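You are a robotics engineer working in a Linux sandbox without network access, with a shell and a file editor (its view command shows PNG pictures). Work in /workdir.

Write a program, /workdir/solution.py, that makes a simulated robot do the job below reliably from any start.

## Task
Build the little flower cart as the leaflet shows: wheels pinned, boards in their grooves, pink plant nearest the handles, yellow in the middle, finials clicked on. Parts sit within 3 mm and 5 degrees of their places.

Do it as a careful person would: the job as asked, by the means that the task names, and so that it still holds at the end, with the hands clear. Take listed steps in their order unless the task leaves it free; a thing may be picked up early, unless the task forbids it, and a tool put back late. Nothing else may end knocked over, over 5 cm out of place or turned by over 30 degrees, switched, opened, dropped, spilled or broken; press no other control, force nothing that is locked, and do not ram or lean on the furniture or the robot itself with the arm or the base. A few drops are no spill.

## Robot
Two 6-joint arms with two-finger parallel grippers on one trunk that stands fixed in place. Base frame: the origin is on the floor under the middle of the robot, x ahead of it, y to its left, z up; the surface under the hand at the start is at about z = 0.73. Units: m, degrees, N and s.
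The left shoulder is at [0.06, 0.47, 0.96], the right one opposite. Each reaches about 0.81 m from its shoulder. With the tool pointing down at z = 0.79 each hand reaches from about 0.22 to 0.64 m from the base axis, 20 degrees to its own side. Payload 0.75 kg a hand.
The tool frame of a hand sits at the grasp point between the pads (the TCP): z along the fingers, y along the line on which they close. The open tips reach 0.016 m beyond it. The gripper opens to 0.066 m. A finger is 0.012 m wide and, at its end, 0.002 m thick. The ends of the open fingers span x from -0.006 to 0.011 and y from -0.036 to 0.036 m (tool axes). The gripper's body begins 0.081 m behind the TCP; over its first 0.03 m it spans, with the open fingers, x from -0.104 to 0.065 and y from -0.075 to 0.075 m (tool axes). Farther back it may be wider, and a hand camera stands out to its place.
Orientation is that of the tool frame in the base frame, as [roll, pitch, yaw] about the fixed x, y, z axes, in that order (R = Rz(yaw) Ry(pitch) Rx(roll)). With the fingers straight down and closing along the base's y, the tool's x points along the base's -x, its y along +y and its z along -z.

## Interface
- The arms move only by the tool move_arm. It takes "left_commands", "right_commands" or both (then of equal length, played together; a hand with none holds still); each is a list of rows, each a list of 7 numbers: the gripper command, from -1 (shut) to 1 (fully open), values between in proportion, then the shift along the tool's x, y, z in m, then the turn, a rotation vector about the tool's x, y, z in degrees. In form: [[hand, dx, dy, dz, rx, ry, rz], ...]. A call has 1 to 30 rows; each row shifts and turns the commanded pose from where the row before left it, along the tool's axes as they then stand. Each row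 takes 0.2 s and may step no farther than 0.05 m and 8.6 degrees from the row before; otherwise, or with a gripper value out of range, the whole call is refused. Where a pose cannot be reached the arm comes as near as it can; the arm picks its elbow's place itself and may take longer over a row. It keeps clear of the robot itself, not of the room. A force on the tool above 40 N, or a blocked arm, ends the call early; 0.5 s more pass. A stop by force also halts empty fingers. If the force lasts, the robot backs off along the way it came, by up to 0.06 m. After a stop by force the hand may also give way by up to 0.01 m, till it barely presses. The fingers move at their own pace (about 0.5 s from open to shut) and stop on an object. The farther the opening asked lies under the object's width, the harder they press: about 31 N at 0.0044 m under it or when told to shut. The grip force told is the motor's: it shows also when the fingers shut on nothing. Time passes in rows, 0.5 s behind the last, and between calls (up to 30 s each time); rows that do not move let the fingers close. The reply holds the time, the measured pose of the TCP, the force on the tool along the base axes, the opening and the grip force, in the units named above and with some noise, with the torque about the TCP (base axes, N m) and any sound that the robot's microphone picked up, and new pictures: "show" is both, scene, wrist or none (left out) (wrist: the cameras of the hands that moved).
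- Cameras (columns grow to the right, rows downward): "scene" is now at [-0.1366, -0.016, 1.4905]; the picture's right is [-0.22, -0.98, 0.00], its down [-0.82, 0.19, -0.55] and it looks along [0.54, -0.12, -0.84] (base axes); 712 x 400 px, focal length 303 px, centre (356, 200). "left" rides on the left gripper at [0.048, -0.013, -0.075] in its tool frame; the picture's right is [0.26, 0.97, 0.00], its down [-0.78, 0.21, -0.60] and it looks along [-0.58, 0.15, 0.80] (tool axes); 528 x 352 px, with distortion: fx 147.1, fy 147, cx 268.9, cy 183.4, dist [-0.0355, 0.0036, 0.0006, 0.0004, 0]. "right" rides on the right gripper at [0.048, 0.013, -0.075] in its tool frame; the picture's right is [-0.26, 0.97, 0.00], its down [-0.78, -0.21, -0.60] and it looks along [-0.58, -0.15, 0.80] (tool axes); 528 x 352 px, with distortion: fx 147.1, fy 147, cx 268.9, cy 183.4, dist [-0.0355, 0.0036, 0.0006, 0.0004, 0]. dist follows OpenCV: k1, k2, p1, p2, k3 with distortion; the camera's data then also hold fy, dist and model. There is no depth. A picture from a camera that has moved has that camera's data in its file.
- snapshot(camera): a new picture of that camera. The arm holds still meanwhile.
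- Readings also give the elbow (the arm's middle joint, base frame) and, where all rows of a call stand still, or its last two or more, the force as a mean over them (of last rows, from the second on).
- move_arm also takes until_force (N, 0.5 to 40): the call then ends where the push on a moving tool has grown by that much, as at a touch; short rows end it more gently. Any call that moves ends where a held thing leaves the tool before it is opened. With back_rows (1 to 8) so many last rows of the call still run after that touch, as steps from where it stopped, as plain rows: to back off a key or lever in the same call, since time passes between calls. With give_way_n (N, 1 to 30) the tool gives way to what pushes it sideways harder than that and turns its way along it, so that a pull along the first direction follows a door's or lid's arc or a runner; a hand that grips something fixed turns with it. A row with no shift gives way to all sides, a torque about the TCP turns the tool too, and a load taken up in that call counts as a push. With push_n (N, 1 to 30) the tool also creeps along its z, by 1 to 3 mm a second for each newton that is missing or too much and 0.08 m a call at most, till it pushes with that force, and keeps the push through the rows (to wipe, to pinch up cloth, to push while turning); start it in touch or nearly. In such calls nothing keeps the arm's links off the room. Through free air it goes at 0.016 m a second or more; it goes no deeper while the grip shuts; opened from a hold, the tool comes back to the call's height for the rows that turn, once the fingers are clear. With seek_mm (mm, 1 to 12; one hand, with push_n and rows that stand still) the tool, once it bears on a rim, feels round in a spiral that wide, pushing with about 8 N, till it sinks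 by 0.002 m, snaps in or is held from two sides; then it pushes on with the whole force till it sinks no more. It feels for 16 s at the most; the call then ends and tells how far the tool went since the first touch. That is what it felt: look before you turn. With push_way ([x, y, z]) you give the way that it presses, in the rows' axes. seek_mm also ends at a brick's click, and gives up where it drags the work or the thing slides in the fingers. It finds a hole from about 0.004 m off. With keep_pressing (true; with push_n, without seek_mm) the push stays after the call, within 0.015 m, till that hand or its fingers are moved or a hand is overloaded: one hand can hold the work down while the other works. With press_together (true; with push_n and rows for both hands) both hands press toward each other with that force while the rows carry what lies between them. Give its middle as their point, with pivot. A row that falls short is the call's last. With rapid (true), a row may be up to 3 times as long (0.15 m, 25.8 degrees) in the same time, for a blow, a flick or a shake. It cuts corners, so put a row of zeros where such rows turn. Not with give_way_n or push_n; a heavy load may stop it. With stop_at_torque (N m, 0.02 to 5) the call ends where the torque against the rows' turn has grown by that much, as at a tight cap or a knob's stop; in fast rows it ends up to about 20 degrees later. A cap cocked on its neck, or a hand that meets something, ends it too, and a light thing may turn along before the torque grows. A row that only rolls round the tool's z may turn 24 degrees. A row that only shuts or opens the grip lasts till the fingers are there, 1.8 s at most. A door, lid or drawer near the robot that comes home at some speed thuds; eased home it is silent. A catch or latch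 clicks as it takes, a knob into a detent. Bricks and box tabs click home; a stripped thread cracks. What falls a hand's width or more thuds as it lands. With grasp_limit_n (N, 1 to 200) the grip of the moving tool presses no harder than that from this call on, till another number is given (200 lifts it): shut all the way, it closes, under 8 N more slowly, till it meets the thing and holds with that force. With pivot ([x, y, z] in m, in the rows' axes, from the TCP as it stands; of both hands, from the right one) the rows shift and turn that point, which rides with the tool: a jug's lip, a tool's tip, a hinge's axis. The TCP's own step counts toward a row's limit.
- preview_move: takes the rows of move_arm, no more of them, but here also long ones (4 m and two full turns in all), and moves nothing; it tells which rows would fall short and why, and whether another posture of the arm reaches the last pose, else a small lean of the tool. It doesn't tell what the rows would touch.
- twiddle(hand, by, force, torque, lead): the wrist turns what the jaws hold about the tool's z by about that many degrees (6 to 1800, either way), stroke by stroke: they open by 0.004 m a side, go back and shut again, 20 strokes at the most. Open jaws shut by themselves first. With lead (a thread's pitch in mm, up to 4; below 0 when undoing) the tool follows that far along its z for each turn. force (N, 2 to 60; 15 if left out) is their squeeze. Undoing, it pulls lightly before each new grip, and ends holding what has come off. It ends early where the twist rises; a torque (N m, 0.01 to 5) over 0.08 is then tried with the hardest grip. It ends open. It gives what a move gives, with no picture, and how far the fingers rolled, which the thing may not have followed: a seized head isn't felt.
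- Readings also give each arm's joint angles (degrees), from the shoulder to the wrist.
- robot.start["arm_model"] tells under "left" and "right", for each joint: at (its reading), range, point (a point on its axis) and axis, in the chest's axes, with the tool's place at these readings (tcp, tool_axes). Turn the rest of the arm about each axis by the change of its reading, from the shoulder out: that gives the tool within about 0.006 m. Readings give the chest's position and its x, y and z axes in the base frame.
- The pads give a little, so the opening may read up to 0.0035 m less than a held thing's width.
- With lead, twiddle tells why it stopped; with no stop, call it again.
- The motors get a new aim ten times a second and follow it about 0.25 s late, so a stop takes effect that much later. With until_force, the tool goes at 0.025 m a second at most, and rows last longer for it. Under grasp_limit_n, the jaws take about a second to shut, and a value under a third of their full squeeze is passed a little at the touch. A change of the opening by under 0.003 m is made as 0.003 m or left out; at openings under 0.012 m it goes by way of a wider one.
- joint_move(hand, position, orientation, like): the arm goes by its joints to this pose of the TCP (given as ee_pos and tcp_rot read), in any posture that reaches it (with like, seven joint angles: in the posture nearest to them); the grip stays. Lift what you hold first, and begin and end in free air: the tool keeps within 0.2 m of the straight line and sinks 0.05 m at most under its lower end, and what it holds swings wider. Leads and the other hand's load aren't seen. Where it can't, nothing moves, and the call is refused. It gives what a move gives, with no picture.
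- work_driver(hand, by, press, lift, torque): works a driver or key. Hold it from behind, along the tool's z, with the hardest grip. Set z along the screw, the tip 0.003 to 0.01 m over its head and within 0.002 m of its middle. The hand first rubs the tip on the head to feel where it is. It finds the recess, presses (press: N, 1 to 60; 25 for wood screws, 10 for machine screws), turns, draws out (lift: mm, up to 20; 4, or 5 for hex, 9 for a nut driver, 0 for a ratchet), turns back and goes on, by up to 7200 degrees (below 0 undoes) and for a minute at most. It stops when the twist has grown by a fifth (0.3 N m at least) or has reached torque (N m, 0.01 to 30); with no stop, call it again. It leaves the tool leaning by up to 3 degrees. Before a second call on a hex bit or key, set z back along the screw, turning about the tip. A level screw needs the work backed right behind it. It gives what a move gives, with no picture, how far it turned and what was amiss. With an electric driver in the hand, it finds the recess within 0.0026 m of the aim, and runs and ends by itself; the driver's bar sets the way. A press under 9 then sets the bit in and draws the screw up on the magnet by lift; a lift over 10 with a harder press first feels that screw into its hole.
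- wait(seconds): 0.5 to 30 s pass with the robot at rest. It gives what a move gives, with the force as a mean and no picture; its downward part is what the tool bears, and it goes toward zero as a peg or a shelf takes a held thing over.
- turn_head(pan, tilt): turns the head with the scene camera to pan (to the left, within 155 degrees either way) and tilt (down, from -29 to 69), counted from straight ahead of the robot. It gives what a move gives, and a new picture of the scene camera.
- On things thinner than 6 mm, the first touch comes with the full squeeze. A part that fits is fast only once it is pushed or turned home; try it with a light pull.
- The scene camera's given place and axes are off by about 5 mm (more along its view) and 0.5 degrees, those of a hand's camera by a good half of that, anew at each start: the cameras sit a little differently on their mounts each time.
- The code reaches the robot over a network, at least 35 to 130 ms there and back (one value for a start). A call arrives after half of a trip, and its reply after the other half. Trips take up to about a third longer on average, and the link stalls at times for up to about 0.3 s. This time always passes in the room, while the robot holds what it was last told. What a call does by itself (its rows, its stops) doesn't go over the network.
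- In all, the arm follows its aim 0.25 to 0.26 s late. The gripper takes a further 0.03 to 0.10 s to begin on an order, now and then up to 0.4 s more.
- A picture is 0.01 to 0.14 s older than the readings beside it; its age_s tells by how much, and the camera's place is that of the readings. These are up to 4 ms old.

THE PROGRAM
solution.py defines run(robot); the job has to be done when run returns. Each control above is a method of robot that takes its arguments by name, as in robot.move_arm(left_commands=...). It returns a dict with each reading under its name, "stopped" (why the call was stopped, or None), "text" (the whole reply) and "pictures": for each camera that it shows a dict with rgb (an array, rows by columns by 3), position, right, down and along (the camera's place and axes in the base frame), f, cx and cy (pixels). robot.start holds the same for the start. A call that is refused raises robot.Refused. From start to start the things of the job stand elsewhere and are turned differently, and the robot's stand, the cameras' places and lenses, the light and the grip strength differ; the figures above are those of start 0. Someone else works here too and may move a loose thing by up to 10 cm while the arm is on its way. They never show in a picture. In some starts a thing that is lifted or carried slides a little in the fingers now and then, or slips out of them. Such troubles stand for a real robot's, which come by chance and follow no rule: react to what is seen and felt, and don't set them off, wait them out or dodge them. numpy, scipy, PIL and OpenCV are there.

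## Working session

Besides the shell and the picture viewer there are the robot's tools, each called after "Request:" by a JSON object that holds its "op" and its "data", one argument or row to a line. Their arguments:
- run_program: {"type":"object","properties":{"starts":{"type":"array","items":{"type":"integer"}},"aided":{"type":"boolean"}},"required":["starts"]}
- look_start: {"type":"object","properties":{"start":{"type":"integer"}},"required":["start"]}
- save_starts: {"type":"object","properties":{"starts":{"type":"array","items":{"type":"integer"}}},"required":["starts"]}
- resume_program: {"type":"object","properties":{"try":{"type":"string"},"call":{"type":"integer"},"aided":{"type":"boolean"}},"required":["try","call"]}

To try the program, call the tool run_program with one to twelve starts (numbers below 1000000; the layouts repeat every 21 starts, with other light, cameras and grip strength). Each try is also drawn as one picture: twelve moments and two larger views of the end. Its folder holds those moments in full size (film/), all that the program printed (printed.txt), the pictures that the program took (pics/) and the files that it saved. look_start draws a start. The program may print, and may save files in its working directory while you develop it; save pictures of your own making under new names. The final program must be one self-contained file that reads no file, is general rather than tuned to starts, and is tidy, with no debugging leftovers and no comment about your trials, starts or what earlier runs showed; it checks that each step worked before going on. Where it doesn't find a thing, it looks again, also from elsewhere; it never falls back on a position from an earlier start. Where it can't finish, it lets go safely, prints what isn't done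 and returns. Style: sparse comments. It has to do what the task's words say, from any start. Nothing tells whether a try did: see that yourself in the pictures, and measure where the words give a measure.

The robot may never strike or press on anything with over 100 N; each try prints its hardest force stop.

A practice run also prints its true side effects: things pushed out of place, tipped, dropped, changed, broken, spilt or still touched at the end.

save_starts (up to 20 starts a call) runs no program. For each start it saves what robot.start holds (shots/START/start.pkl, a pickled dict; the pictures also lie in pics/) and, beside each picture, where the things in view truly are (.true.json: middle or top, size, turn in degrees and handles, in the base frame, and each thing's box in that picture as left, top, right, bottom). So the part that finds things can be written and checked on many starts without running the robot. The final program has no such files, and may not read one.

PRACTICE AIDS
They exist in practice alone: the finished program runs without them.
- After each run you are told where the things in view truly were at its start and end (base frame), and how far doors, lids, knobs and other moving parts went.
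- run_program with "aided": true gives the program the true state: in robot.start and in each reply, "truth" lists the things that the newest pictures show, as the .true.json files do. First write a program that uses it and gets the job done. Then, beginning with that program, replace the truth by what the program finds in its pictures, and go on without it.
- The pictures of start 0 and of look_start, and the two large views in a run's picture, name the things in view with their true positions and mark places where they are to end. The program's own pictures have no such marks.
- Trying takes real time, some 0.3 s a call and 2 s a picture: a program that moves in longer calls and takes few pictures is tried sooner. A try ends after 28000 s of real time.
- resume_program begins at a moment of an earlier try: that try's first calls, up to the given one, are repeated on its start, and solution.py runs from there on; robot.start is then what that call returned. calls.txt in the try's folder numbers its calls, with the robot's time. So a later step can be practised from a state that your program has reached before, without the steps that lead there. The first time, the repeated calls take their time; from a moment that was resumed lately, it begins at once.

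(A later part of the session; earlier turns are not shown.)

```bash
cd /workdir && cat dev/55_plan.py dev/65_fit.py
```

```text
# ---------------------------------------------------------------- keeping clear of things

def beads(xs, ys, zs, r):
    """Balls (x, y, z, r) that line the faces of a box given in mm."""
    grids = [np.linspace(lo + r, hi - r, int((hi - lo - 2 * r) / (1.6 * r)) + 2) for lo, hi in (xs, ys, zs)]
    points = np.array(list(itertools.product(*grids)))
    skin = ((points == points.min(0)) | (points == points.max(0))).any(1)
    return np.c_[points[skin], np.full(skin.sum(), r + 5)] * MM


def skin(shape, step, r):
    points = np.r_[shape.hull, shape.outline(EX, step)[0], shape.outline(EY, step)[0]]
    points = points[np.unique(np.round(points / step * 2), axis=0, return_index=True)[1]]
    return np.c_[points, np.full(len(points), r)]


def finger_beads(shape):
    tip = skin(Shape(shape.solids[:1]), 0.005, 0)
    tip[:, 3] = 0.001 + 0.05 * (PAD[2] - tip[:, 2])
    return np.r_[tip, skin(Shape([Block(BLACK, (-40, -24, 27, *ys), (-81, -24, 27, *ys)) for ys in
                                  [np.sign(shape.centre[1]) * np.array([6, 27])]]), 0.012, 0.005)]


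FINGER_BEADS = [finger_beads(shape) for shape in FINGERS]
PALM_BEADS = np.concatenate([beads(*sides, 11) for sides in PALM_BOXES] + [[(0, 0, z * MM, 0.046) for z in (-135, -165, -195)]])
OUTPOSTS = np.array([(3, -33, 16), (3, 33, 16), (0, -58, -45), (0, 58, -45), (0, -75, -90), (0, 75, -90), (-104, 0, -110),
                     (-70, 0, -135), (65, 0, -85), (-42, 0, -200), (42, 0, -200), (0, -42, -200), (0, 42, -200)]) * MM


def hand_beads(gap, load=None):
    """Balls that cover a hand opened so far, and its load (shape, pose in the tool)."""
    balls = [PALM_BEADS] + [b + (0, s * gap / 2, 0, 0) for s, b in zip((-1, 1), FINGER_BEADS)]
    if load:
        balls.append(skin(load[0], max(0.006, load[0].radius / 12), 0.001))
        balls[-1][:, :3] = put(load[1], balls[-1][:, :3])
    return np.concatenate(balls)


def gaps(bodies, points, radii):
    """The distance (up to 3 cm) from each ball to the bodies."""
    least = np.full(len(points), 0.03) + radii
    low, high = points.min(0) - least.max(), points.max(0) + least.max()
    for shape, T in bodies:
        centre = put(T, shape.centre)
        if np.linalg.norm(centre - np.clip(centre, low, high)) < shape.radius:
            local = put(inv(T), points)
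            k = np.flatnonzero(np.maximum(shape.low - local, local - shape.high).max(1) < least)
            least[k] = np.minimum(least[k], shape.distance(local[k]))
    return least - radii


class Room:
    """What one arm has to keep clear of. The other arm gets a wider berth, or the robot refuses to move."""

    def __init__(self, arm, without=(), more=(), alone=False):
        self.arm, world = arm, arm.world
        without = [arm, *without, *(world.arms if alone else ())]
        self.bodies = [(t.shape, t.pose()) for t in world.solids() if not any(map(t.rides_on, without))]
        self.bodies += [*more, *((shape, pose()) for shape in (BEYOND, *world.strangers)), *(() if alone else world.links(arm))]
        self.limbs = [body for body in self.bodies if body[0] in (PALM, LINK, *FINGERS)]

    def clearance(self, postures, balls):
        points, radii = [], []
        for q in postures:
            _, places, T = chain(self.arm.shoulder, q)
            points += [put(T, balls[:, :3]), np.linspace(places[2], places[3], 8)]
            radii += [balls[:, 3], np.full(8, 0.05)]
        points, radii = np.concatenate(points), np.concatenate(radii)
        return min((points[:, 2] - radii).min() - TABLE, gaps(self.bodies, points, radii).min(),
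                   gaps(self.limbs, points, radii + self.arm.world.berth).min())

    def between(self, a, b):
        n = int(max(np.linalg.norm((b - a) * LEVER) / 0.02, abs(b - a).max() / 6.5)) + 1
        return list(np.linspace(a, b, n + 1)[1:])

    def raised(self, q):
        """Postures like q with the hand backed off, higher up or drawn in."""
        _, places, T = chain(self.arm.shoulder, q)
        inward = unit((self.arm.shoulder - places[3]) * (1, 1, 0))
        shifts = [EZ * up + inward * back for up, back in ((0.05, 0), (0.05, 0.03), (0.11, 0.03), (0.11, 0.09), (0.18, 0.08), (0.22, 0.18))]
        for by in shifts + [-0.05 * T[:3, 2], 0.08 * inward]:
            p = solve(self.arm.shoulder, shifted(T, by))
            if p[2] > LOWEST[2] - 5:
                yield np.clip(np.r_[p[:3], q[3:] if abs(p[3] - q[3]) > 40 else p[3:]], LOWEST - 5, HIGHEST + 3)

    def route(self, goal, balls, effort):
        """Postures from here to the goal that keep well clear, or None. Trees are grown from both ends till they meet."""
        ends, rng = (self.arm.posture(), goal), np.random.default_rng(0)
        gap = [self.clearance([q], balls) for q in ends]

        def far(a, b):
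            return np.linalg.norm((a - b) * LEVER)

        def free(a, b):
            steps = self.between(a, b)
            return all(self.clearance([q], balls) > min(0.02, *(g - 0.002 + 0.08 * far(q, end) for end, g in zip(ends, gap)))
                       for _, q in sorted(enumerate(steps), key=lambda step: (step[0] * 0.618 + 0.5) % 1))

        trees = [[[end]] + [[end, q] for q in self.raised(end) if free(end, q)] for end in ends]
        pairs = sorted(itertools.product(*trees), key=lambda pair: sum(map(far, pair[0] + pair[1][:0:-1], pair[0][1:] + pair[1][::-1])))
        for i in range(effort):
            for out, back in pairs:
                if free(out[-1], back[-1]):
                    way, postures = out + back[::-1], []
                    while len(way) > 1:
                        k = next(k for k in range(len(way) - 1, 0, -1) if k == 1 or free(way[0], way[k]))
                        postures, way = postures + self.between(way[0], way[k]), way[k:]
                    return postures
            mine, others, pairs = trees[i % 2], trees[1 - i % 2], []
            twig = mine[int(len(mine) * rng.random() ** 0.6)]
            q = twig[-1] + rng.random() * (rng.normal(size=6) * (12, 12, 18, 20, 18, 30) + (0, -10, 5, 0, 0, 0) + 0.2 * (ends[1 - i % 2] - twig[-1]))
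            q = np.clip(q, LOWEST, HIGHEST)
            if chain(self.arm.shoulder, q)[1][3, 0] > 0.1 and free(twig[-1], q):
                mine.append(twig + [q])
                pairs = [(mine[-1], min(others, key=lambda other: far(other[-1], q)))[::1 - 2 * (i % 2)]]
        return None


# ---------------------------------------------------------------- ways to hold the parts

ROUGH = 5  # the least cost of a hold that is good only for moving a part about on the table


def pinch(point, closing, approach, depth):
    """The tool's pose with its fingertips `depth` mm beyond a point."""
    y, z = unit(closing), unit(approach)
    R = np.stack([cross(y, z), y, z], 1)
    return pose((np.array(point) + z * depth) * MM - R @ PAD, R)


class Grasp:
    """T is the tool's pose on the part. With skew, the fingers come at a slant and the part rights itself in them."""

    def __init__(self, T, width, spare, cost=0.0, skew=0):
        self.held, self.width, self.opening, self.skew = T, width * MM, min(width + spare, 66) * MM, skew
        self.T = T @ pose(PAD) @ pose(R=rx(skew)) @ pose(-PAD)
        self.cost, self.rough = cost + (skew / 14) ** 2, cost >= ROUGH


class Kind:
    """A sort of part: how it can lie, its grasps, the turns that leave it the same, and the points that go in first."""

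    def __init__(self, shape, rests, grasps=(), turns=(np.eye(3),), tips=()):
        self.shape, self.rests, self.grasps, self.tips = shape, rests, grasps, np.multiply(tips, MM)
        for g in grasps:
            points = put(inv(g.held), skin(shape, 0.008, 0)[:, :3])
            g.back = PAD[2] + 0.012 - points[np.linalg.norm(points[:, :2], axis=1) < 0.025, 2].min(initial=-0.012)
        self.turns, self.costs = np.array([pose(R=R) for R in turns]), np.array([g.cost for g in grasps])
        self.balanced = np.array([abs(put(g.held, PAD)[0]) < 0.06 for g in grasps], bool)
        self.fine = self.balanced & np.array([not g.rough for g in grasps], bool)
        taking, holding, self.backing = (np.reshape(poses, (-1, 1, 4, 4)) for poses in (
            [g.T for g in grasps], [g.held for g in grasps], [pose((0, 0, -g.back)) for g in grasps]))
        self.taking, self.holding = self.turns @ taking, self.turns @ holding


def leaning(point, width, spare, depth, tilts, cost=0.0, skews=(0,), turned=np.eye(3), blind=0.25):
    """Pinches from above; `blind` is the cost of a tilt that puts the camera right over the part."""
    return [Grasp(pinch(point, turned @ EY, turned @ ry(tilt) @ -EZ, depth), width, spare, cost + blind * max(1 - abs(tilt - 30) / 35, 0), skew)
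            for tilt in tilts for skew in skews]


def end_on(low, high):
    return Grasp(pinch((0, 0, (low + high) / 2), EZ, -EX, 2), high - low, 12, ROUGH)


ROUND, HALF, UPRIGHT = [rz(a) for a in range(0, 360, 10)], [rz(0), rz(180)], np.eye(3)
TILTS = (0, 15, -15, 30, -30, 42, -42, 55, -55)
ANY_TILT = [*range(-64, 65, 8), *(s * tilt for tilt in range(72, 150, 10) for s in (1, -1))]
SKEWS, STANDING = (0, 8, -8, 14, -14, 20, -20), [Rest(UPRIGHT, 360)]


def board_kind(shape, off_middle, near_end):
    """Held by its faces; one that lies flat is first taken by its edges."""
    grasps = [g for x in (0, off_middle, -off_middle) for g in leaning((x, 0, 12), 6, 18, 4, TILTS[:7], (x * MM / shape.high[0]) ** 2 * 2)]
    grasps += [g for s in (1, -1) for g in leaning((s * near_end, 0, 0), 38, 14, 1.2, TILTS[:5], 1, (0, 14, -14), rx(90))]
    return Kind(shape, [Rest(rx(90), 180), Rest(UPRIGHT, 180, 15), Rest(rx(45), 360, 99)], grasps, HALF + [R @ rx(180) for R in HALF],
                [(s * shape.high[0] / MM, 0, -19) for s in (-1, 1)])


KINDS = {
    'wheel rack': Kind(WHEEL_RACK, STANDING, [g for a in (0, 180) for g in leaning((-30, 0, 22), 51, 5, 1, TILTS[:7], turned=rz(a))]
                       + [g for a in (0, 180) for x in (-26, -45, -64) for y in (-42.2, 42.2)
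                          for g in leaning((x, y, 22), 15.5, 6, 1, TILTS[:7], 0.5, (0, 14, -14, 22, -22, 30, -30), rz(a))]),
    'board rack': Kind(BOARD_RACK, STANDING),
    'chassis': Kind(CHASSIS, STANDING, [g for x in (-26.5, 26.5) for a in (90, -90)
                                        for g in leaning((x, 0, 60), 17, 18, 1, TILTS[:7], turned=rz(a))]),
    'wheel': Kind(WHEEL, [Rest(UPRIGHT, 1, 20), Rest(rx(14), 360, 99), Rest(rx(90), 180)],
                  [Grasp(pinch((33, 0, 0), EZ, -EX, 2.5), 8, 18, skew=s) for s in SKEWS[:5]]
                  + leaning((0, 0, 8), 22, 16, 2, TILTS[:3], 4) + leaning((0, 0, 9), 22, 16, 1, TILTS[3:], 4),
                  ROUND + [R @ rx(180) for R in ROUND], [(0, 0, -11), (0, 0, 11)]),
    'linch pin': Kind(PIN, [Rest(ry(90), 360), Rest(rx(180), 1, 30)],
                      leaning((0, 0, 9), 12, 10, 2, ANY_TILT, blind=2) + [end_on(-18.5, 16.5)]
                      + [g for a in (40, -40, 140, -140) for g in leaning((0, 0, 8), 18.5, 10, 2, (37, -37, 50, -50), ROUGH, turned=rx(a) @ ry(90))],
                      ROUND, [(0, 0, -19)]),
    'side board': board_kind(SIDE_BOARD, 25, 45),
    'tail board': board_kind(TAIL_BOARD, 20, 28),
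    'pole': Kind(POLE, [Rest(UPRIGHT, 1, 20), Rest(ry(90), 360)],
                 leaning((0, 0, 110), 10, 18, 4, TILTS) + leaning((0, 0, 80), 10, 14, 2, ANY_TILT, 1), ROUND, [(0, 0, 0)]),
    'canopy': Kind(CANOPY, [Rest(UPRIGHT, 180)],
                   [g for x in (0, 25, -25, 45, -45) for g in leaning((x, 0, 43), 18, 20, 1.5, TILTS[:7], (x / 50) ** 2, SKEWS)]
                   + [g for x in (65, -65, 95, -95) for g in leaning((x, 0, 43), 18, 16, 1, TILTS[:5], 0, (20, -20, 26, -26))],
                   HALF, [(-109, 0, 33), (109, 0, 33)]),
    'finial': Kind(FINIAL, [Rest(ry(81), 360), Rest(UPRIGHT, 1)],
                   leaning((0, 0, 3), 18, 12, 3, ANY_TILT) + [end_on(-12, 12)], ROUND, [(0, 0, -12)]),
    **{name + ' plant': Kind(shape, [Rest(UPRIGHT, 1), Rest(ry(90), 360, 12)],
                             leaning((0, 0, 38), 46, 20, 2, (*TILTS, 68, -68, 85, -85, 110, -110), blind=5), ROUND, [(0, 0, 0)])
       for name, shape in PLANTS.items()}}


class Slot:
    """A part's place on the chassis (mm). It goes in against the direction `out`, by `depth` from the first touch,
    and finds its way in from `play` off; on its way there it keeps `clear` above that. It is home within `slack`."""

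    def __init__(self, name, place, depth, play, clear=12, R=UPRIGHT, out=EZ, slack=1.8):
        self.name, self.T, self.out = name, pose(np.multiply(place, MM), R), out
        self.depth, self.play, self.clear, self.slack = depth * MM, play * MM, clear * MM, slack * MM
        self.part, self.fast, self.redone = None, False, 0

    def filled(self):
        return self.part is not None and self.part.parent is not None and not self.part.held()


def leaflet_steps():
    sides = (-1, 1)
    return [*(Slot('wheel', (40, s * 62.2, 39), 40.8, 3, 8, rx(90), s * EY, 0.8) for s in sides[::-1]),
            *(Slot('linch pin', (40, s * 80.8, 45), 19, 0.5) for s in sides),
            Slot('tail board', (-90, 0, 75), 34, 0.4, R=rz(90)),
            *(Slot('side board', (0, s * 42, 75), 34, 0.4) for s in sides),
            *(Slot(name + ' plant', (x, 0, 56), 8, 1.8, 45) for name, x in zip(PLANTS, (-53, 0, 53))),
            *(Slot('pole', (s * 109, 0, 56), 24, 1.5, 30) for s in sides),
            Slot('canopy', (0, 0, 153), 24, 1.8),
            *(Slot('finial', (s * 109, 0, 214), 8, 1.4, slack=2.8) for s in sides)]


# ---------------------------------------------------------------- choosing arm and grasp

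DRAGGED = EZ * MM


class Site:
    """A pose at which a part is taken or put; `out` is the shift that takes it clear of there.

    A hold far off the middle will do only where the part is dragged. The giver is the arm that holds it out.
    """

    def __init__(self, part, T, out, taking=False, slot=None, giver=None):
        self.part, self.T, self.out, self.slot, self.giver = part, T, out, slot, giver
        self.tools = T @ (part.kind.taking if taking else part.kind.holding)
        self.stops = np.array([self.tools, self.tools @ part.kind.backing, pose(out) @ self.tools])
        self.costs, self.checked = {}, set()

    def cost(self, arm):
        """For each grasp and turn; what the hand would hit counts only once it is checked."""
        if arm not in self.costs:
            self.costs[arm] = np.full(self.tools.shape[:2], np.inf)
            kind = self.part.kind
            apt = kind.fine if self.slot else kind.balanced | (self.out is DRAGGED)
            down = (self.tools[..., 2, 2] < -0.35) & apt[:, None] & (arm is not self.giver)
            self.costs[arm][down] = arm.strain(self.stops[:, down]).mean(0)
        return self.costs[arm]

    def check(self, arm, g, turn):
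        if (arm, g, turn) in self.checked:
            return True
        self.checked.add((arm, g, turn))
        part, grasp = self.part, self.part.kind.grasps[g]
        at, backed, lifted = arm.postures(self.stops[:, g, turn])
        itself = [(t.shape, self.T @ inv(part.pose()) @ t.pose()) for t in arm.world.solids()
                  if t.rides_on(part) and (t is not part or t.shape not in (CHASSIS, WHEEL) and self.out is not DRAGGED)]
        if self.giver:
            itself += self.giver.bodies(self.T @ inv(part.T))
        gap = min(Room(arm, [part], itself, True).clearance(np.linspace(at, backed, 3), hand_beads(grasp.opening)),
                  Room(arm, [part], (), True).clearance(np.linspace(at, lifted, 4)[1:], hand_beads(grasp.width)))
        self.costs[arm][g, turn] += np.inf if gap < -0.001 else (max(0.004 - gap, 0) / 0.003) ** 2
        return False


class InHand(Site):
    def __init__(self, arm):
        self.part, self.holder = arm.load, arm

    def cost(self, arm):
        return np.array([[0 if arm is self.holder and g is arm.grasp else np.inf] for g in self.part.kind.grasps])

    def check(self, arm, g, turn):
        return True


class Move:
    """The cheapest way for an arm to bring a part from one site to another."""

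    def __init__(self, arm, source, target):
        self.arm, self.source, self.target, self.part = arm, source, target, source.part
        kind, tables = self.part.kind, (source.cost(arm), target.cost(arm))
        costs = kind.costs + tables[0].min(1) + tables[1].min(1)
        self.g = costs.argmin()
        self.cost, self.grasp, self.picks = costs[self.g], kind.grasps[self.g], [t[self.g].argmin() for t in tables]
        self.turns = kind.turns[self.picks]

    def checked(self):
        return all(site.check(self.arm, self.g, turn) for site, turn in zip((self.source, self.target), self.picks))


def cheapest(arms, routes, limit=40):
    """The moves of the best among routes (extra cost, [(source, target), ...]), or None."""
    heap = sorted((extra, i) for i, (extra, _) in enumerate(routes))
    while heap:
        bound, i = heapq.heappop(heap)
        moves = [min((Move(arm, *leg) for arm in arms), key=lambda m: m.cost) for leg in routes[i][1]]
        cost = routes[i][0] + sum(m.cost for m in moves)
        if cost <= bound + 1e-9 and all(m.checked() for m in moves):
            return moves
        if cost < limit:
            heapq.heappush(heap, (cost, i))
    return None


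def viewpoints(arm, target, near, far):
    """Poses of the tool whose camera shows a point past the fingers, with the directions of view and the distances."""
    rng, n = np.random.default_rng(2), 10000
    R = Rotation.from_euler('ZYZ', rng.random((n, 3)) * (360, 75, 360) + (0, 105, 0), degrees=True).as_matrix()
    down, distance = rng.uniform(5, 62, n) * DEG, rng.uniform(near, far, n)
    ray = unit(np.c_[-np.sin(down), rng.uniform(-0.6, 0.6, n) * down, np.cos(down)])
    fingers = [(shape, pose((0, s * WIDEST / 2, 0))) for s, shape in zip((-1, 1), FINGERS)]
    past = np.min([gaps(fingers, arm.mount[:3, 3] + ray * d, 0.14 * d) for d in (0.05, 0.07, 0.09, 0.105)], 0) > 0
    tools = np.tile(np.eye(4), (n, 1, 1))
    tools[:, :3, :3] = R
    tools[:, :3, 3] = target - np.einsum('nij,nj->ni', R, arm.mount[:3, 3] + ray * distance[:, None])
    return tools[past], np.einsum('nij,nj->ni', R, ray)[past], distance[past]


# ---------------------------------------------------------------- putting a part into its place

class Fitting:
    """Brings the part that an arm holds into its slot. Places are told as shifts of the part's tips from home."""

    def __init__(self, job, arm, slot, spin):
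        self.job, self.arm, self.slot, self.part, self.cart = job, arm, slot, arm.load, job.cart
        self.base = job.canopy if slot.name == 'finial' else job.cart
        self.home = slot.T @ spin
        if self.base is not job.cart:
            self.home = pose((np.sign(self.base.T[0, 0] * slot.T[0, 3]) * 0.109, 0, 0.061), self.base.T[:3, :3].T) @ spin
        self.out, self.tips, self.cameras = slot.out, put(self.home, self.part.kind.tips), [arm]
        self.shifts = self.locate()

    def locate(self):
        return put(inv(self.base.pose()) @ self.part.pose(), self.part.kind.tips) - self.tips

    def across(self, shifts):
        return np.linalg.norm(shifts - (shifts @ self.out)[..., None] * self.out, axis=-1)

    def tool(self, shifts):
        shifts, span, middle = np.broadcast_to(shifts, self.tips.shape), self.tips[-1] - self.tips[0], self.tips.mean(0)
        d = np.r_[shifts.mean(0), cross(span, shifts[-1] - shifts[0]) / max(span @ span, 1e-9)]
        return self.base.pose() @ nudged(pose(middle), d) @ pose(-middle) @ self.home @ inv(self.part.T)

    def doubt(self):
        T, spread, out = self.part.pose(), self.part.doubt(self.base), self.base.pose()[:3, :3] @ self.out
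        tips = [(np.eye(3) - 0.6 * np.outer(out, out)) @ carried(T, pose(p))[:3] for p in put(T, self.part.kind.tips)]
        return np.sqrt(np.mean([np.trace(M @ spread @ M.T) for M in tips]))

    def watch(self):
        """Brings the free hand to where its camera tells most."""
        job, arm, other = self.job, self.arm, self.job.other(self.arm)
        tools = [self.tool(self.out * h) for h in (self.slot.depth, 0)] + [self.tool(0) @ pose((0, 0, -arm.grasp.back))]
        moving = [body for T in tools for body in arm.bodies(T)]
        target = put(self.base.pose(), self.tips.mean(0) + self.out * (self.slot.depth + 0.008))
        views = job.views(other, target, 0.1, 0.3, Room(other, more=moving), lambda ways: -2 * ways[:, 2])
        rated = [(job.foresee(other, q, (self.base, self.part), self.doubt) / 0.0001 + cost / 6, i) for i, (cost, q) in enumerate(views)]
        for rating, i in sorted(rated):
            helps = rating - views[i][0] / 6 < 0.85 * self.doubt() / 0.0001
            way = helps and job.route(other, views[i][1], moving, 60)
            if way:
                other.follow(way)
                self.cameras.append(other)
                return

    def measure(self, touched=False):
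        """Looks at the part and the cart. A touch may have shifted or tipped the cart and turned the part in the fingers."""
        self.arm.check_hold()
        self.cart.loosen(sigmas((2.5, 2.5, 0.5), (1.5, 0.7, 1.2)) if touched else ON_TABLE / 20)
        if touched:
            self.part.loosen(sigmas((0.5, 0.05, 0.5), (0.5, 2, 0.5)), PAD)
        seen, group = False, self.job.group(self.cart)
        for arm in self.cameras:
            sight = self.job.sight(arm)
            seen |= bool(sight.fit(*group, doubting=[self.cart]))
            sight.fit(self.part, doubting=[self.part])
        self.shifts = self.locate()
        if touched:
            self.cart.level()
        if not seen:
            self.cart.inspected = False
            raise Trouble('the cart is not where it was')

    def gates(self):
        """For each stage of the way in: the tips' shifts at the first touch, and the tips that touch."""
        mouth = np.tile(self.out * self.slot.depth, (len(self.tips), 1))
        if 'board' not in self.slot.name:
            return [(mouth, np.ones(len(mouth), bool))]
        along, lead = unit(self.tips[1] - self.tips[0]), 0.008 * self.out
        return [(mouth + 0.001 * along + [0 * lead, lead], np.array([True, False])),
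                (mouth - 0.0004 * along - [lead, 0 * lead], np.array([False, True]))]

    def entries(self, mouth, leading):
        """Taps the leading tips at the opening, farther and farther off the aim; yields whenever they go in."""
        arm, slot = self.arm, self.slot
        for attempt in range(24):
            aside = rz(137.5 * attempt)[:2, 0] * slot.play * 0.6 * np.sqrt(attempt % 12)
            goal = mouth + np.outer(leading, frame(self.out)[:, :2] @ aside)
            arm.glide(self.tool(goal + self.out * 0.004))
            self.measure()
            for again in range(6):
                for height in (0.004, 0.0027, 0.0014)[again == 0:]:
                    arm.glide(self.tool(goal + self.out * height))
                if self.across(self.locate() - goal)[leading].max() < max(slot.play / 2.5, 0.0003) * (1 + again / 4):
                    break
            for height in (-0.001, -0.004):
                arm.glide(self.tool(goal + self.out * height), free=False)
            self.measure(True)
            if ((self.shifts - mouth) @ self.out)[leading].max() < -0.002 and self.across(self.shifts - mouth)[leading].max() < 0.004:
                yield
        raise Trouble(f'the {slot.name} does not go in')

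    def height(self):
        return (self.shifts @ self.out).max()

    def push_home(self):
        """Whether the part goes all the way in, or so far that it drops home when let go."""
        wheel, heights = self.slot.name == 'wheel', [np.inf, np.inf, self.height()]
        while heights[-1] > self.slot.slack:
            if len(heights) > 10 or heights[-3] - heights[-1] < 0.001 and not wheel:
                return heights[-1] < (0.0013 if wheel else 0.0035)
            self.arm.glide(self.tool(self.out * max(heights[-1] - 0.022, -0.0007 if wheel else 0.0004)), 0.005, False)
            self.measure(True)
            heights.append(self.height())
        return True

    def seat(self):
        """Takes the part to be in its slot: a wheel stays where it is on the axle, the others drop home."""
        axial = (self.shifts @ self.out).mean() if self.slot.name == 'wheel' else 0
        self.part.set(self.base, shifted(self.home, self.out * axial), sigmas(0.6, min(0.003 / self.part.shape.radius ** 2, 2)))
        return self.part.T

    def proud(self):
        return (self.locate() @ self.out).max() > self.slot.slack + 0.0009

    def release(self):
        job, part, slot, seated = self.job, self.part, self.slot, self.seat()
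        slot.part, slot.fast, part.last_seen = part, False, part.middle()
        job.let_go(self.arm)
        self.cart.loosen(ON_TABLE / 5)
        evidence = sum(job.look(arm, part).presence(part) for arm in self.cameras)
        job.park(job.other(self.arm))
        if (evidence < 0.15 or self.proud()) and not job.sits(part, self.base, seated):
            raise Trouble(f'the {slot.name} has not stayed in its place')
        if self.proud() and slot.redone < 2:
            slot.part, slot.redone = None, slot.redone + 1
            raise Trouble(f'the {slot.name} is not home')

    def run(self):
        self.part.loosen(sigmas((1, 0.05, 1), (0.3, 3, 0.3)), PAD)
        self.cart.loosen(ON_TABLE / 5)
        for rider in self.job.group(self.cart)[1:]:
            rider.loosen(sigmas(0.3, 0.2))
        self.job.look(self.arm, self.part)
        if self.doubt() > self.slot.play / 2.5:
            self.watch()
        self.measure()
        try:
            *first, last = (self.entries(*gate) for gate in self.gates())
            for entries in first:
                next(entries)
            if not any(self.push_home() for _ in itertools.islice(last, 4)):
                raise Trouble(f'the {self.slot.name} sticks')
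        except Trouble:
            with contextlib.suppress(Trouble):
                if self.arm.load:
                    self.arm.check_hold()
                    self.arm.glide(self.tool(self.out * (self.slot.depth + self.slot.clear)), 0.005, False)
            if not self.arm.load and self.height() < self.slot.depth:
                self.seat()
            raise
        self.release()
```

```bash
cd /workdir && cat dev/50_arm.py; cat dev/wrap.py | head -180
```

```text
# ---------------------------------------------------------------- the arms

UPPER, FORE, HAND, KINK = np.hypot(0.3, 0.06), 0.3, 0.1997, np.arctan2(0.06, 0.3) / DEG
LOWEST, HIGHEST = np.array([[-150, -90, 27, -120, 14, -168], [150, 66.5, 165, 120, 118, 168]])
LEVER = np.array([9, 9, 6, 3.5, 3.5, 1.5]) * MM
SAG = np.array([0, 1.92, 1.5, 7.2, 4.4, 0])
PAD, WIDEST = np.array([3.4, 0, 16]) * MM, 0.066


class Trouble(Exception):
    """A step did not work out; it may be tried anew."""


class Missing(Trouble):
    """A search of the whole table has not turned up a part."""


class Halted(Trouble):
    """The robot ended a move early."""


def chain(shoulder, q):
    """Each joint's axis and place, and the tool's pose."""
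    A = rz(q[0])
    elbow = shoulder + A @ ry(q[1] + KINK)[:, 2] * UPPER
    B = A @ ry(q[1] + q[2] - 90)
    wrist = elbow + B[:, 0] * FORE
    C = B @ rx(q[3]) @ ry(q[4])
    axes = np.array([EZ, A[:, 1], A[:, 1], B[:, 0], C[:, 1], C[:, 0]])
    return axes, np.array([shoulder, shoulder, elbow, wrist, wrist, wrist]), pose(wrist + C[:, 0] * HAND, C @ rx(q[5]) @ ry(90))


def solve(shoulder, T):
    """The joint angles for poses of the tool, with the wrist bent downward; NaN where it is too far."""
    x, y, z, p = np.moveaxis(T[..., :3, :], -1, 0)
    w = p - z * HAND - shoulder
    d = np.linalg.norm(w, axis=-1)
    d = np.where((d > 0.1) & (d < UPPER + FORE), d, np.nan)
    lean = np.arccos(w[..., 2] / d) - np.arccos((UPPER ** 2 + d * d - FORE ** 2) / (2 * UPPER * d))
    bend = np.arccos((d * d - UPPER ** 2 - FORE ** 2) / (2 * UPPER * FORE))
    side = unit(cross(EZ, w))
    ahead = cross(side, EZ) * np.sin(lean + bend)[..., None] + EZ * np.cos(lean + bend)[..., None]
    zs, zu, za, ya, xa = ((a * b).sum(-1) for a, b in ((z, side), (z, cross(ahead, side)), (z, ahead), (y, ahead), (x, ahead)))
    return np.stack([np.arctan2(w[..., 1], w[..., 0]), lean - KINK * DEG, bend + KINK * DEG,
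                     np.arctan2(zs, -zu), np.arccos(np.clip(za, -1, 1)), np.arctan2(ya, -xa)], -1) / DEG


def told_pose(reply, side):
    return pose(reply[side + '_ee_pos'], Rotation.from_euler('xyz', reply[side + '_tcp_rot'], degrees=True).as_matrix())


class Servo:
    """How far the joints stay behind their orders, from weight and friction; refined with every free move."""

    def __init__(self):
        self.k, self.P = np.zeros(13), np.diag([0.05] * 12 + [0.02]) ** 2

    def weigh(self, sigma):
        self.k[12] = self.P[12] = self.P[:, 12] = 0
        self.P[12, 12] = sigma ** 2

    def terms(self, q, way):
        axes, places, T = chain(np.zeros(3), q)
        arm = -cross(axes, places[3] + 0.06 * T[:3, 2] - places)[:, 2]
        upper = 0.55 * np.hypot(*places[2, :2]) * np.sign(q[1] + KINK) * np.eye(6)[1]
        give = way * (0, 1.19, 0, 0, 0, 0) - SAG
        newton = -cross(axes, T[:3, 3] - places)[:, 2] * give / 13
        return give * (arm + upper) + way * (0.15, 0.13, 0.41, 0.14, 0.19, 0.2), np.c_[np.eye(6), np.diag(way), newton]

    def lag(self, q, way):
        usual, H = self.terms(q, way)
        return usual + H @ self.k

    def learn(self, q, way, lag):
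        axes, places, T = chain(np.zeros(3), q)
        scatter = np.linalg.solve(np.c_[cross(axes, T[:3, 3] - places), axes].T, np.diag(sigmas(0.35, 0.15))) / DEG
        H, surprise = self.terms(q, way)[1], lag - self.lag(q, way)
        self.P[:6, :6] += np.eye(6) * 0.006 ** 2
        S = H @ self.P @ H.T + scatter @ scatter.T + np.diag(np.where(abs(way) < 1, 1, 0.03) ** 2)
        K = np.linalg.solve(S, H @ self.P).T
        if surprise @ np.linalg.solve(S, surprise) < 40:
            self.k, self.P = self.k + K @ surprise, self.P - K @ S @ K.T


class Arm:
    """An arm whose true posture is its reading plus estimated offsets."""

    DRIFT = sigmas(1.0, 0.3)

    def __init__(self, world, robot, side):
        self.world, self.robot, self.side = world, robot, side
        s = 1 if side == 'left' else -1
        self.signs = np.array([-s, 1, 1, -s, 1, -s])
        self.shoulder = np.array([0.06, s * 0.47, 0.96])
        self.offsets, self.drift = np.zeros(6), np.zeros(6)
        self.k_offsets, self.k_drift = world.allot(np.array([1.0, 1.0, 1.2, 3, 3, 3]) * DEG), world.allot(self.DRIFT)
        axes = [[s * 0.2566, -0.7755, -0.5769], [0.9665, s * 0.2049, s * 0.1544], [0, -0.5972, 0.8021]]
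        self.mount = pose((0.048, -s * 0.013, -0.075), Rotation.from_matrix(axes).as_matrix())
        self.camera = Thing(world, side, None, self, self.mount, sigmas(2.5, 0.4))
        self.palm = Thing(world, 'palm', PALM, self, pose())
        self.fingers = [Thing(world, 'finger', shape, self, pose()) for shape in FINGERS]
        self.load = self.grasp = self.q = self.command = None
        self.grip, self.view = 1.0, View(robot.start['pictures'][side])
        self.servo, self.way = Servo(), np.zeros(6)
        self.read(robot.start)
        world.arms.append(self)

    def read(self, reply):
        self.reply, self.gap = reply, reply[self.side + '_finger_gap']
        for s, finger in zip((-1, 1), self.fingers):
            finger.T = pose((0, s * self.gap / 2, 0))
        self.stands_at(told_pose(reply, self.side), np.delete(reply[self.side + '_joint angles'], 2) * self.signs)

    def stands_at(self, T, roughly=None):
        q = solve(self.shoulder, T)
        if roughly is not None and not abs(q - roughly).max() < 5:
            q = roughly
        kept = 1 if self.q is None else np.exp(-np.linalg.norm((q - self.q) * LEVER) / 0.4)
        P, k = self.world.P, self.k_drift
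        P[k] *= kept
        P[:, k] *= kept
        P[k, k] += np.diag(self.DRIFT ** 2) * (1 - kept ** 2)
        self.q, self.drift, self.known = q, self.drift * kept, None

    def amend(self, d):
        self.offsets = self.offsets + d[self.k_offsets] / DEG
        self.drift, self.known = self.drift + d[self.k_drift], None

    def unsettle(self):
        for k, sigma in ((self.k_offsets, np.array([0.3, 0.3, 0.3, 1, 1, 1]) * DEG), (self.k_drift, self.DRIFT * 1.5)):
            self.world.P[k, k] += np.diag(sigma ** 2)
        self.camera.loosen(sigmas(0.5, 0.1))

    def posture(self):
        return self.q + self.offsets

    def tool(self, posture):
        return nudged(chain(self.shoulder, posture)[2], self.drift)

    def pose(self):
        if self.known is None:
            self.known = self.tool(self.posture())
        return self.known

    def jacobian(self):
        axes, places, T = chain(self.shoulder, self.posture())
        J = np.zeros((6, World.SIZE))
        J[:, self.k_offsets] = np.c_[cross(axes, T[:3, 3] - places), axes].T
        J[:, self.k_drift] = np.eye(6)
        return J

    def postures(self, tools):
        """The postures for true poses of the tool."""
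        T = tools.copy()
        T[..., :3, :3], T[..., :3, 3] = turn(-self.drift[3:]) @ T[..., :3, :3], T[..., :3, 3] - self.drift[:3]
        return solve(self.shoulder, T)

    def reach(self, T):
        q = self.postures(T)
        return q if ((q > LOWEST - 5) & (q < HIGHEST + 3)).all() else None

    def strain(self, tools):
        """How awkward poses of the tool are; infinite if out of reach."""
        q = self.postures(tools)
        over = np.maximum(LOWEST + (10, 10, 16, 50, 22, 25) - q, q - HIGHEST + (10, 10, 10, 50, 15, 25))
        cost = np.maximum(0, over) ** 2 @ (0.01, 0.01, 0.004, 0.0004, 0.003, 0.002) + (q[..., 5] / 200) ** 2
        return np.where(((q > LOWEST) & (q < HIGHEST)).all(-1), cost + 3 * (1 + tools[..., 2, 2]), np.inf)

    def links(self, posture):
        _, places, _ = chain(self.shoulder, posture)
        return [(LINK, pose(a, frame(b - a))) for a, b in (places[1:3], places[2:4])]

    def bodies(self, T):
        """The hand and the links with the tool at T."""
        posture = self.reach(T)
        return [(t.shape, T @ t.T) for t in (self.palm, *self.fingers)] + ([] if posture is None else self.links(posture))

    def beads(self):
        return hand_beads(self.gap, self.load and (self.load.shape, self.load.T))

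    def call(self, control, **arguments):
        try:
            reply = getattr(self.robot, control)(**arguments)
        except self.robot.Refused as refusal:
            self.world.berth = min(self.world.berth + 0.005, 0.04)
            raise Trouble(f'{self.side} arm: {refusal}')
        for arm in self.world.arms:
            arm.read(reply)
        self.world.snaps += 'snap' in reply['text'].partition('heard:')[2].partition('\n')[0]
        if reply['stopped']:
            self.command = None
            raise Halted(f'{self.side} arm: {reply["stopped"]}')
        return reply

    def rows(self, rows):
        return self.call('move_arm', **{self.side + '_commands': rows})

    def order(self, command):
        T = chain(self.shoulder, command)[2]
        self.call('joint_move', hand=self.side, position=T[:3, 3].tolist(), like=np.insert(command * self.signs, 2, 0).tolist(),
                  orientation=Rotation.from_matrix(T[:3, :3]).as_euler('xyz', degrees=True).tolist())
        self.command = command

    def relax(self):
        """Orders the arm to where it is, so that it neither presses nor creeps."""
        self.way = np.zeros(6)
        self.order(self.q + self.servo.lag(self.q, self.way))

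    def step(self, posture, free=True):
        """A short move to a true posture. Friction is taken up first in the joints that turn back."""
        target = posture - self.offsets
        way = np.clip((target - self.q) * LEVER / 0.0003, -1, 1)
        if (abs(way - self.way) * (0, 1, 0.5, 0, 0, 0)).max() > 0.8:
            self.order(self.q + self.servo.lag(self.q, way * (0, 0.75, 0.5, 0, 0, 0)))
        self.way = way
        self.order(target + self.servo.lag(target, way))
        if free:
            self.servo.learn(target, way, self.command - self.q)

    def follow(self, postures):
        """A long move through true postures, one a row."""
        if self.command is None:
            self.command = self.q
            self.relax()
        targets, rows = np.array(postures) - self.offsets, []
        ways = np.clip(np.diff([self.q, *targets], axis=0) * LEVER / 0.0003, -1, 1)
        A = chain(self.shoulder, self.command)[2]
        for target, way in zip([self.q, *targets[:-1]], [ways[0], *ways[:-1]]):
            d = offset(A, chain(self.shoulder, target + self.servo.lag(target, way))[2])
            n = int(max(np.linalg.norm(d[:3]) / 0.048, np.linalg.norm(d[3:]) / DEG / 8.3)) + 1
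            steps = [inv(nudged(A, d * i / n)) @ nudged(A, d * (i + 1) / n) for i in range(n)]
            rows += [[self.grip, *step[:3, 3].tolist(), *(rotvec(step) / DEG).tolist()] for step in steps]
            A, self.way = nudged(A, d), way
        for i in range(0, len(rows), 30):
            self.rows(rows[i:i + 30])
        self.step(postures[-1])

    def glide(self, T, stride=0.012, free=True):
        """Goes straight to a true pose of the tool, in steps."""
        A = self.pose()
        d = offset(A, T)
        n = int(max(np.linalg.norm(d[:3]), 0.15 * np.linalg.norm(d[3:])) / stride) + 1
        postures = [self.reach(nudged(A, d * (i + 1) / n)) for i in range(n)]
        if any(q is None for q in postures):
            raise Trouble(f'the {self.side} arm cannot reach so far')
        for q in postures:
            self.step(q, free)

    def press(self, posture, newtons):
        """Bears straight down on what the fingers touch in this posture."""
        axes, places, T = chain(self.shoulder, posture)
        target, give = posture - self.offsets, -cross(axes, T[:3, 3] - places)[:, 2] * SAG / 13 * newtons
        self.way = np.clip(give * LEVER / 0.0003, -1, 1)
        self.order(target + self.servo.lag(target, self.way) + give)

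    def miss(self, T, points):
        """How far points on the tool are from where they would be at the pose T."""
        return put(T, points) - put(self.pose(), points)

    def check_hold(self):
        if self.gap < min(self.grasp.width - 0.005, self.grasp.width / 2) or self.gap < self.grasp.width - 0.008:
            part, self.load = self.load, None
            part.lose()
            part.dropped = True
            self.servo.weigh(0.02)
            raise Trouble(f'the {part.name} slipped out')

    def jaws(self, gap):
        self.grip = float(np.clip(2 * gap / WIDEST - 1, -1, 1))
        self.rows([[self.grip, 0, 0, 0, 0, 0, 0]])

    def open_wide(self):
        if self.grip < 1 and not self.load:
            self.jaws(WIDEST)

# ======================================================================== development only
import pickle, time, os, sys, traceback, glob
from PIL import Image
import warnings; warnings.simplefilter('ignore')
class Spy:
    Refused = Exception
    def __init__(s, robot, n=0): s.robot, s.n, s.start, s.t, s.Refused, s.truth = robot, n, robot.start, 0, robot.Refused, {}
    def __getattr__(s, name):
        if name.startswith('__'): raise AttributeError(name)
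        def call(**k):
            r = getattr(s.robot, name)(**k); s.n += 1; s.t = r.get('time', s.t)
            if name == 'snapshot' and r.get('truth'): spot(r['truth'])
            if r.get('stopped'): note('STOP', r['stopped'])
            snd = [l for l in r.get('text', '').split('\n') if 'sound' in l.lower() or 'heard' in l.lower() or 'microphone' in l.lower()]
            if snd: note('SOUND', snd)
            return r
        return call
    def __getstate__(s): return {'n': s.n}
TRUTH = []; KNOWN = {}; JOB = [None]
def spot(truth):
    TRUTH.append((SPY.n, truth))
    for t in truth:
        if 'centre' not in t: continue
        c = np.array(t['centre']); old = KNOWN.setdefault(t['name'], [])
        if any(np.linalg.norm(c - o) < 0.006 for o in old): continue
        held = JOB[0] and any(a.load and np.linalg.norm(a.load.middle() - c) < 0.03 for a in JOB[0].arms)
        placed = JOB[0] and any(p.found() and np.linalg.norm(p.middle() - c) < 0.015 for p in JOB[0].parts + JOB[0].racks)
        if old and not held and not placed: note('TRUTH', t['name'], mm(c), t.get('yaw'))
        old.append(c)
SPY = None; T0 = time.process_time()
def note(*a): print('#%d %.0fs' % (SPY.n, SPY.t), *a, file=LOGF, flush=True)
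def show(T): return '[%.1f %.1f %.1f | %.1f %.1f %.1f]' % (*T[:3, 3] * 1000, *Rotation.from_matrix(T[:3, :3]).as_euler('xyz', degrees=True))
def mm(v): return np.array2string(np.asarray(v) * 1000, precision=1, suppress_small=True, separator=',').replace(' ', '').replace('\n', '')
def traced(cls, name, after):
    f = getattr(cls, name)
    @functools.wraps(f)
    def g(self, *a, **k):
        r = f(self, *a, **k); after(r, self, *a, **k); return r
    setattr(cls, name, g)
def before(cls, name, pre):
    f = getattr(cls, name)
    @functools.wraps(f)
    def g(self, *a, **k):
        pre(self, *a, **k); return f(self, *a, **k)
    setattr(cls, name, g)
CUR = {'sight': None}
def flush():
    s = CUR['sight']; CUR['sight'] = None
    if s is None: return
    print('  @%d %s:' % (s.n, s.camera.name), ' '.join(s.lines), file=LOGF, flush=True)
    sc = 2; im = cv2.resize(s.view.rgb.clip(0, 255).astype(np.uint8), None, fx=sc, fy=sc, interpolation=cv2.INTER_CUBIC)
    for uv, nn, res in s.Es:
        for k, (p, n) in enumerate(zip(uv, nn)):
            t = np.array([n[1], -n[0]]) * 0.5; a = ((p + 0.5 - t) * sc - 0.5) * 16; b = ((p + 0.5 + t) * sc - 0.5) * 16
            col = (0, 255, 255) if res is None else ((0, 255, 0) if abs(res[k]) < 0.5 else (255, 255, 0) if abs(res[k]) < 1.0 else (255, 0, 255))
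            cv2.line(im, tuple(int(x) for x in a), tuple(int(x) for x in b), col, 1, cv2.LINE_AA, 4)
    Image.fromarray(im[::-1, ::-1] if s.camera.name != 'scene' else im).save('o%04d.jpg' % s.n, quality=88)
def new_sight(r, self, arm=None):
    flush(); r.n, r.lines, r.Es = SPY.n, [], []; CUR['sight'] = r
    if SAVE_STATES: pickle.dump(pack(self), open('s%04d.pkl' % SPY.n, 'wb'))
FITS = []
traced(Fit, 'run', lambda r, f, *a: FITS.append(f))
before(Sight, 'fit', lambda s, *a, **k: FITS.clear())
def on_fit(found, s, *things, doubting=()):
    if not FITS or not hasattr(s, 'lines'): return
    f = FITS[-1]
    if len(FITS) > 1:
        took = f.good.any() and f.match > FITS[0].match + 0.05 + 2 / FITS[0].seen and f.score > 1.15 * FITS[0].score + 2
        s.lines.append('{%s %.2f>%.2f}' % ('BOLD' if took else 'no', FITS[0].match, f.match)); f = f if took else FITS[0]
    if things[0].name == 'finger': s.lines.append('f%.2f' % f.match)
    else:
        for k, t in enumerate(things):
            s.lines.append('%s%s %.2f/%.0f~%.1f' % ('' if f.good[k] else '!', t.name.replace(' rack', 'R').split()[0][:6], f.matches[k], f.edges.seen[k], 1000 * np.linalg.norm(f.y[6 * k + 6:6 * k + 9] - (carried(f.cam, f.bodies[f.wanted[k]][1]) @ f.y[:6])[:3])))
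        s.lines.append(';')
    if f.seen > 2:
        uv = f.pixels(f.y)[0]
        for k in range(len(things)):
            m = f.edges.owner == k; s.Es.append((uv[m], f.edges.normal[m], np.where(f.like > 0.04, f.miss, 9)[m] if f.good[k] else None))
traced(Eyes, 'sight', new_sight); traced(Sight, 'fit', on_fit)
traced(Sight, 'presence', lambda r, s, t: s.lines.append('(%s %.2f)' % (t.name.split()[0][:6], r)) if hasattr(s, 'lines') else 0)
before(Job, 'recover', lambda s: (flush(), note('RECOVER', LASTT[0])))
LASTT = ['']
def _t(s, m): Exception.__init__(s, m); LASTT[0] = m
Trouble.__init__ = _t
traced(Eyes, 'choose', lambda r, s, p, sight, rivals: sight.lines.append('<%s %s>' % (p.name.split()[0][:6], np.round(s.scores, 1).tolist())) if len(s.scores) > 1 and hasattr(sight, 'lines') else 0)
traced(Eyes, 'find', lambda r, s, part, *a, **k: note('find', part.name, r and show(part.pose())))
before(Job, 'grip', lambda s, m: (flush(), note('TAKE', m.part.name, m.arm.side, 'cost %.1f g%d skew %d' % (m.cost, m.g, m.grasp.skew), show(m.part.pose()), 'tilt %.0f %.0f' % tuple(angle(x.tools[m.g, t][:3, 2], -EZ) for x, t in zip((m.source, m.target), m.picks)))))
traced(Arm, 'jaws', lambda r, a, gap, **k: note('gap %.1f' % (a.gap * 1000)) if gap == 0 else 0)
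traced(Arm, 'glide', lambda r, a, T, *x, **k: note('glide', a.side[0], 'miss', mm(a.miss(T, PAD)), 'F', np.round(a.reply[a.side + '_ft_force']).astype(int).tolist()) if VERBOSE else 0)
traced(Fitting, 'measure', lambda r, s, t=False: (flush(), note('touch' if t else 'measure', mm(s.shifts - s.out * s.slot.depth), 'doubt %.2f' % (s.doubt() * 1000) if not t else '')))
traced(Fitting, 'release', lambda r, s: (flush(), note('RELEASED', s.slot.name, mm(s.shifts), show(s.part.T))))
traced(Fitting, 'watch', lambda r, s: note('watch', len(s.cameras), '%.0f' % (1000 * np.linalg.norm(s.cameras[-1].camera.pose()[:3, 3] - s.part.middle()))))
traced(Arm, 'press', lambda r, a, q, n: note('press', a.side[0], n, mm(a.miss(a.tool(q), PAD)), a.reply[a.side + '_ft_force'], mm(a.gap)))
before(Part, 'level', lambda s: note('tipped', show(s.T)) if angle(s.T[:3, 2], EZ) > 0.7 else 0)
class Pack(pickle.Pickler):
    def persistent_id(s, o): return NAMES.get(id(o))
class Unpack(pickle.Unpickler):
    def persistent_load(s, k): return SHARED[k] if k != 'robot' else SPY
SHARED = {k: v for k, v in list(globals().items()) if isinstance(v, (Shape, type)) and getattr(v, '__module__', __name__) == Shape.__module__}
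SHARED.update({'F%d' % i: v for i, v in enumerate(FINGERS)}); SHARED.update({'P' + k: v for k, v in PLANTS.items()}); SHARED.update({'K' + k: v for k, v in KINDS.items()})
SHARED.update({'G%s%d' % (k, i): g for k, v in KINDS.items() for i, g in enumerate(v.grasps)})
NAMES = {id(v): k for k, v in SHARED.items()}
def pack(job):
    import io
    def enc(o):
        if id(o) in NAMES: return ('@', NAMES[id(o)])
        if o is SPY: return ('@', 'robot')
        if isinstance(o, View): return ('@', 'view', o.f, o.c, o.dist, o.size)
        if isinstance(o, Kind): return ('@', 'none')
        if isinstance(o, Shape): return ('@', 'box', o.low / MM, o.high / MM)
        if type(o).__name__ in SHARED and not isinstance(o, type):
            if id(o) not in objs:
                objs[id(o)] = None; objs[id(o)] = (type(o).__name__, {k: enc(v) for k, v in vars(o).items() if k not in ('reply',)})
            return ('@', 'obj', id(o))
        if isinstance(o, list): return [enc(x) for x in o]
        if isinstance(o, dict): return {k: enc(v) for k, v in o.items()}
        return o
    objs = {}; root = enc(job); return root, objs
def unpack(data):
    SHARED.setdefault("Gmissing", None)
    root, objs = data; made = {k: object.__new__(SHARED[v[0]]) for k, v in objs.items()}
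    def dec(o):
        if isinstance(o, tuple) and len(o) > 1 and isinstance(o[0], str) and o[0] == '@':
            if o[1] == 'obj': return made[o[2]]
            if o[1] == 'box': return Shape([box(UNKNOWN, *zip(o[2], o[3]))])
            if o[1] == 'view': v = object.__new__(View); v.f, v.c, v.dist, v.size = o[2:]; return v
            return SPY if o[1] == 'robot' else None if o[1] == 'none' else SHARED.get(o[1])
        if isinstance(o, list): return [dec(x) for x in o]
        if isinstance(o, dict): return {k: dec(v) for k, v in o.items()}
        return o
    for k, v in objs.items(): made[k].__dict__.update(dec(v[1]))
    for o in made.values():
        if type(o).__name__ == 'Part' and o.kind is None: o.kind = KINDS[o.name]
    return dec(root)
def upgrade(job):
    new = leaflet_steps()
    for a, b in zip(new, job.slots): a.part, a.fast = b.part, b.fast
    for p in job.parts + job.racks: p.__dict__.setdefault('last_seen', None); p.__dict__.setdefault('dropped', False)
    job.slots = new; d = job.__dict__; d.setdefault('checked', False); d.setdefault('chance', np.random.default_rng(0)); d['tugged'] = d['tugged'] if np.ndim(d.get('tugged')) else np.zeros(3); job.world.__dict__.setdefault('berth', 0.015); job.world.__dict__.setdefault('strangers', []); d.setdefault('surveyed', job.cart.found())
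    d.setdefault('station', job.cart.pose() if job.cart.found() and job.cart.T[0, 3] < 0.39 else None)
class Enough(BaseException): pass
def step_index(job):
    words, action = next(job.undone(), ('', None))
    if action is None: return 19
    if isinstance(action, functools.partial): return 2 + job.slots.index(action.args[0])
    return {'survey': 0, 'bring_cart': 1, 'click_finials': 17, 'put_rack_back': 18, 'check': 18}[action.__name__]
DONE = set()
def on_step(job, *a):
    i = step_index(job); flush()
    if i not in DONE:
        DONE.add(i); note('STEP', i, 'cpu %.0f' % (time.process_time() - T0))
        try:
            if SAVE_CK: b = pickle.dumps((SPY.n, i, pack(job))); open('ck%02d.pkl' % i, 'wb').write(b)
        except Exception as e: note('CKFAIL', repr(e))
    if i > LAST: raise Enough()
SAVE_CK = True
for name in ('survey', 'bring_cart', 'fill', 'click_finials', 'put_rack_back', 'check'): before(Job, name, on_step)
traced(Eyes, 'sits', lambda r, s, p, *a: (flush(), note('SITS', p.name, r)))
real_run = run
def run(robot):
    global SPY, LOGF, Job
    LOGF = open('log.txt', 'w'); SPY = Spy(robot, RESUME[0] if RESUME else 0)
    if RESUME:
        job = unpack(RESUME[2]); upgrade(job)
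        if HOOK: HOOK(job)
    else: job = Job(SPY)
    JOB[0] = job; Job = lambda robot: job
    try:
        real_run(SPY); flush(); note('END', step_index(job), [(s.name[:4], mm(offset(s.T, inv(job.cart.pose()) @ s.part.pose())[:3])) for s in job.slots if s.filled() and job.cart.found()])
    except Enough: print('ended at step', step_index(job))
    except Exception:
        flush(); note(traceback.format_exc()); print('failed', traceback.format_exc()[-200:])
    pickle.dump(TRUTH, open('truth.pkl', 'wb'))
```

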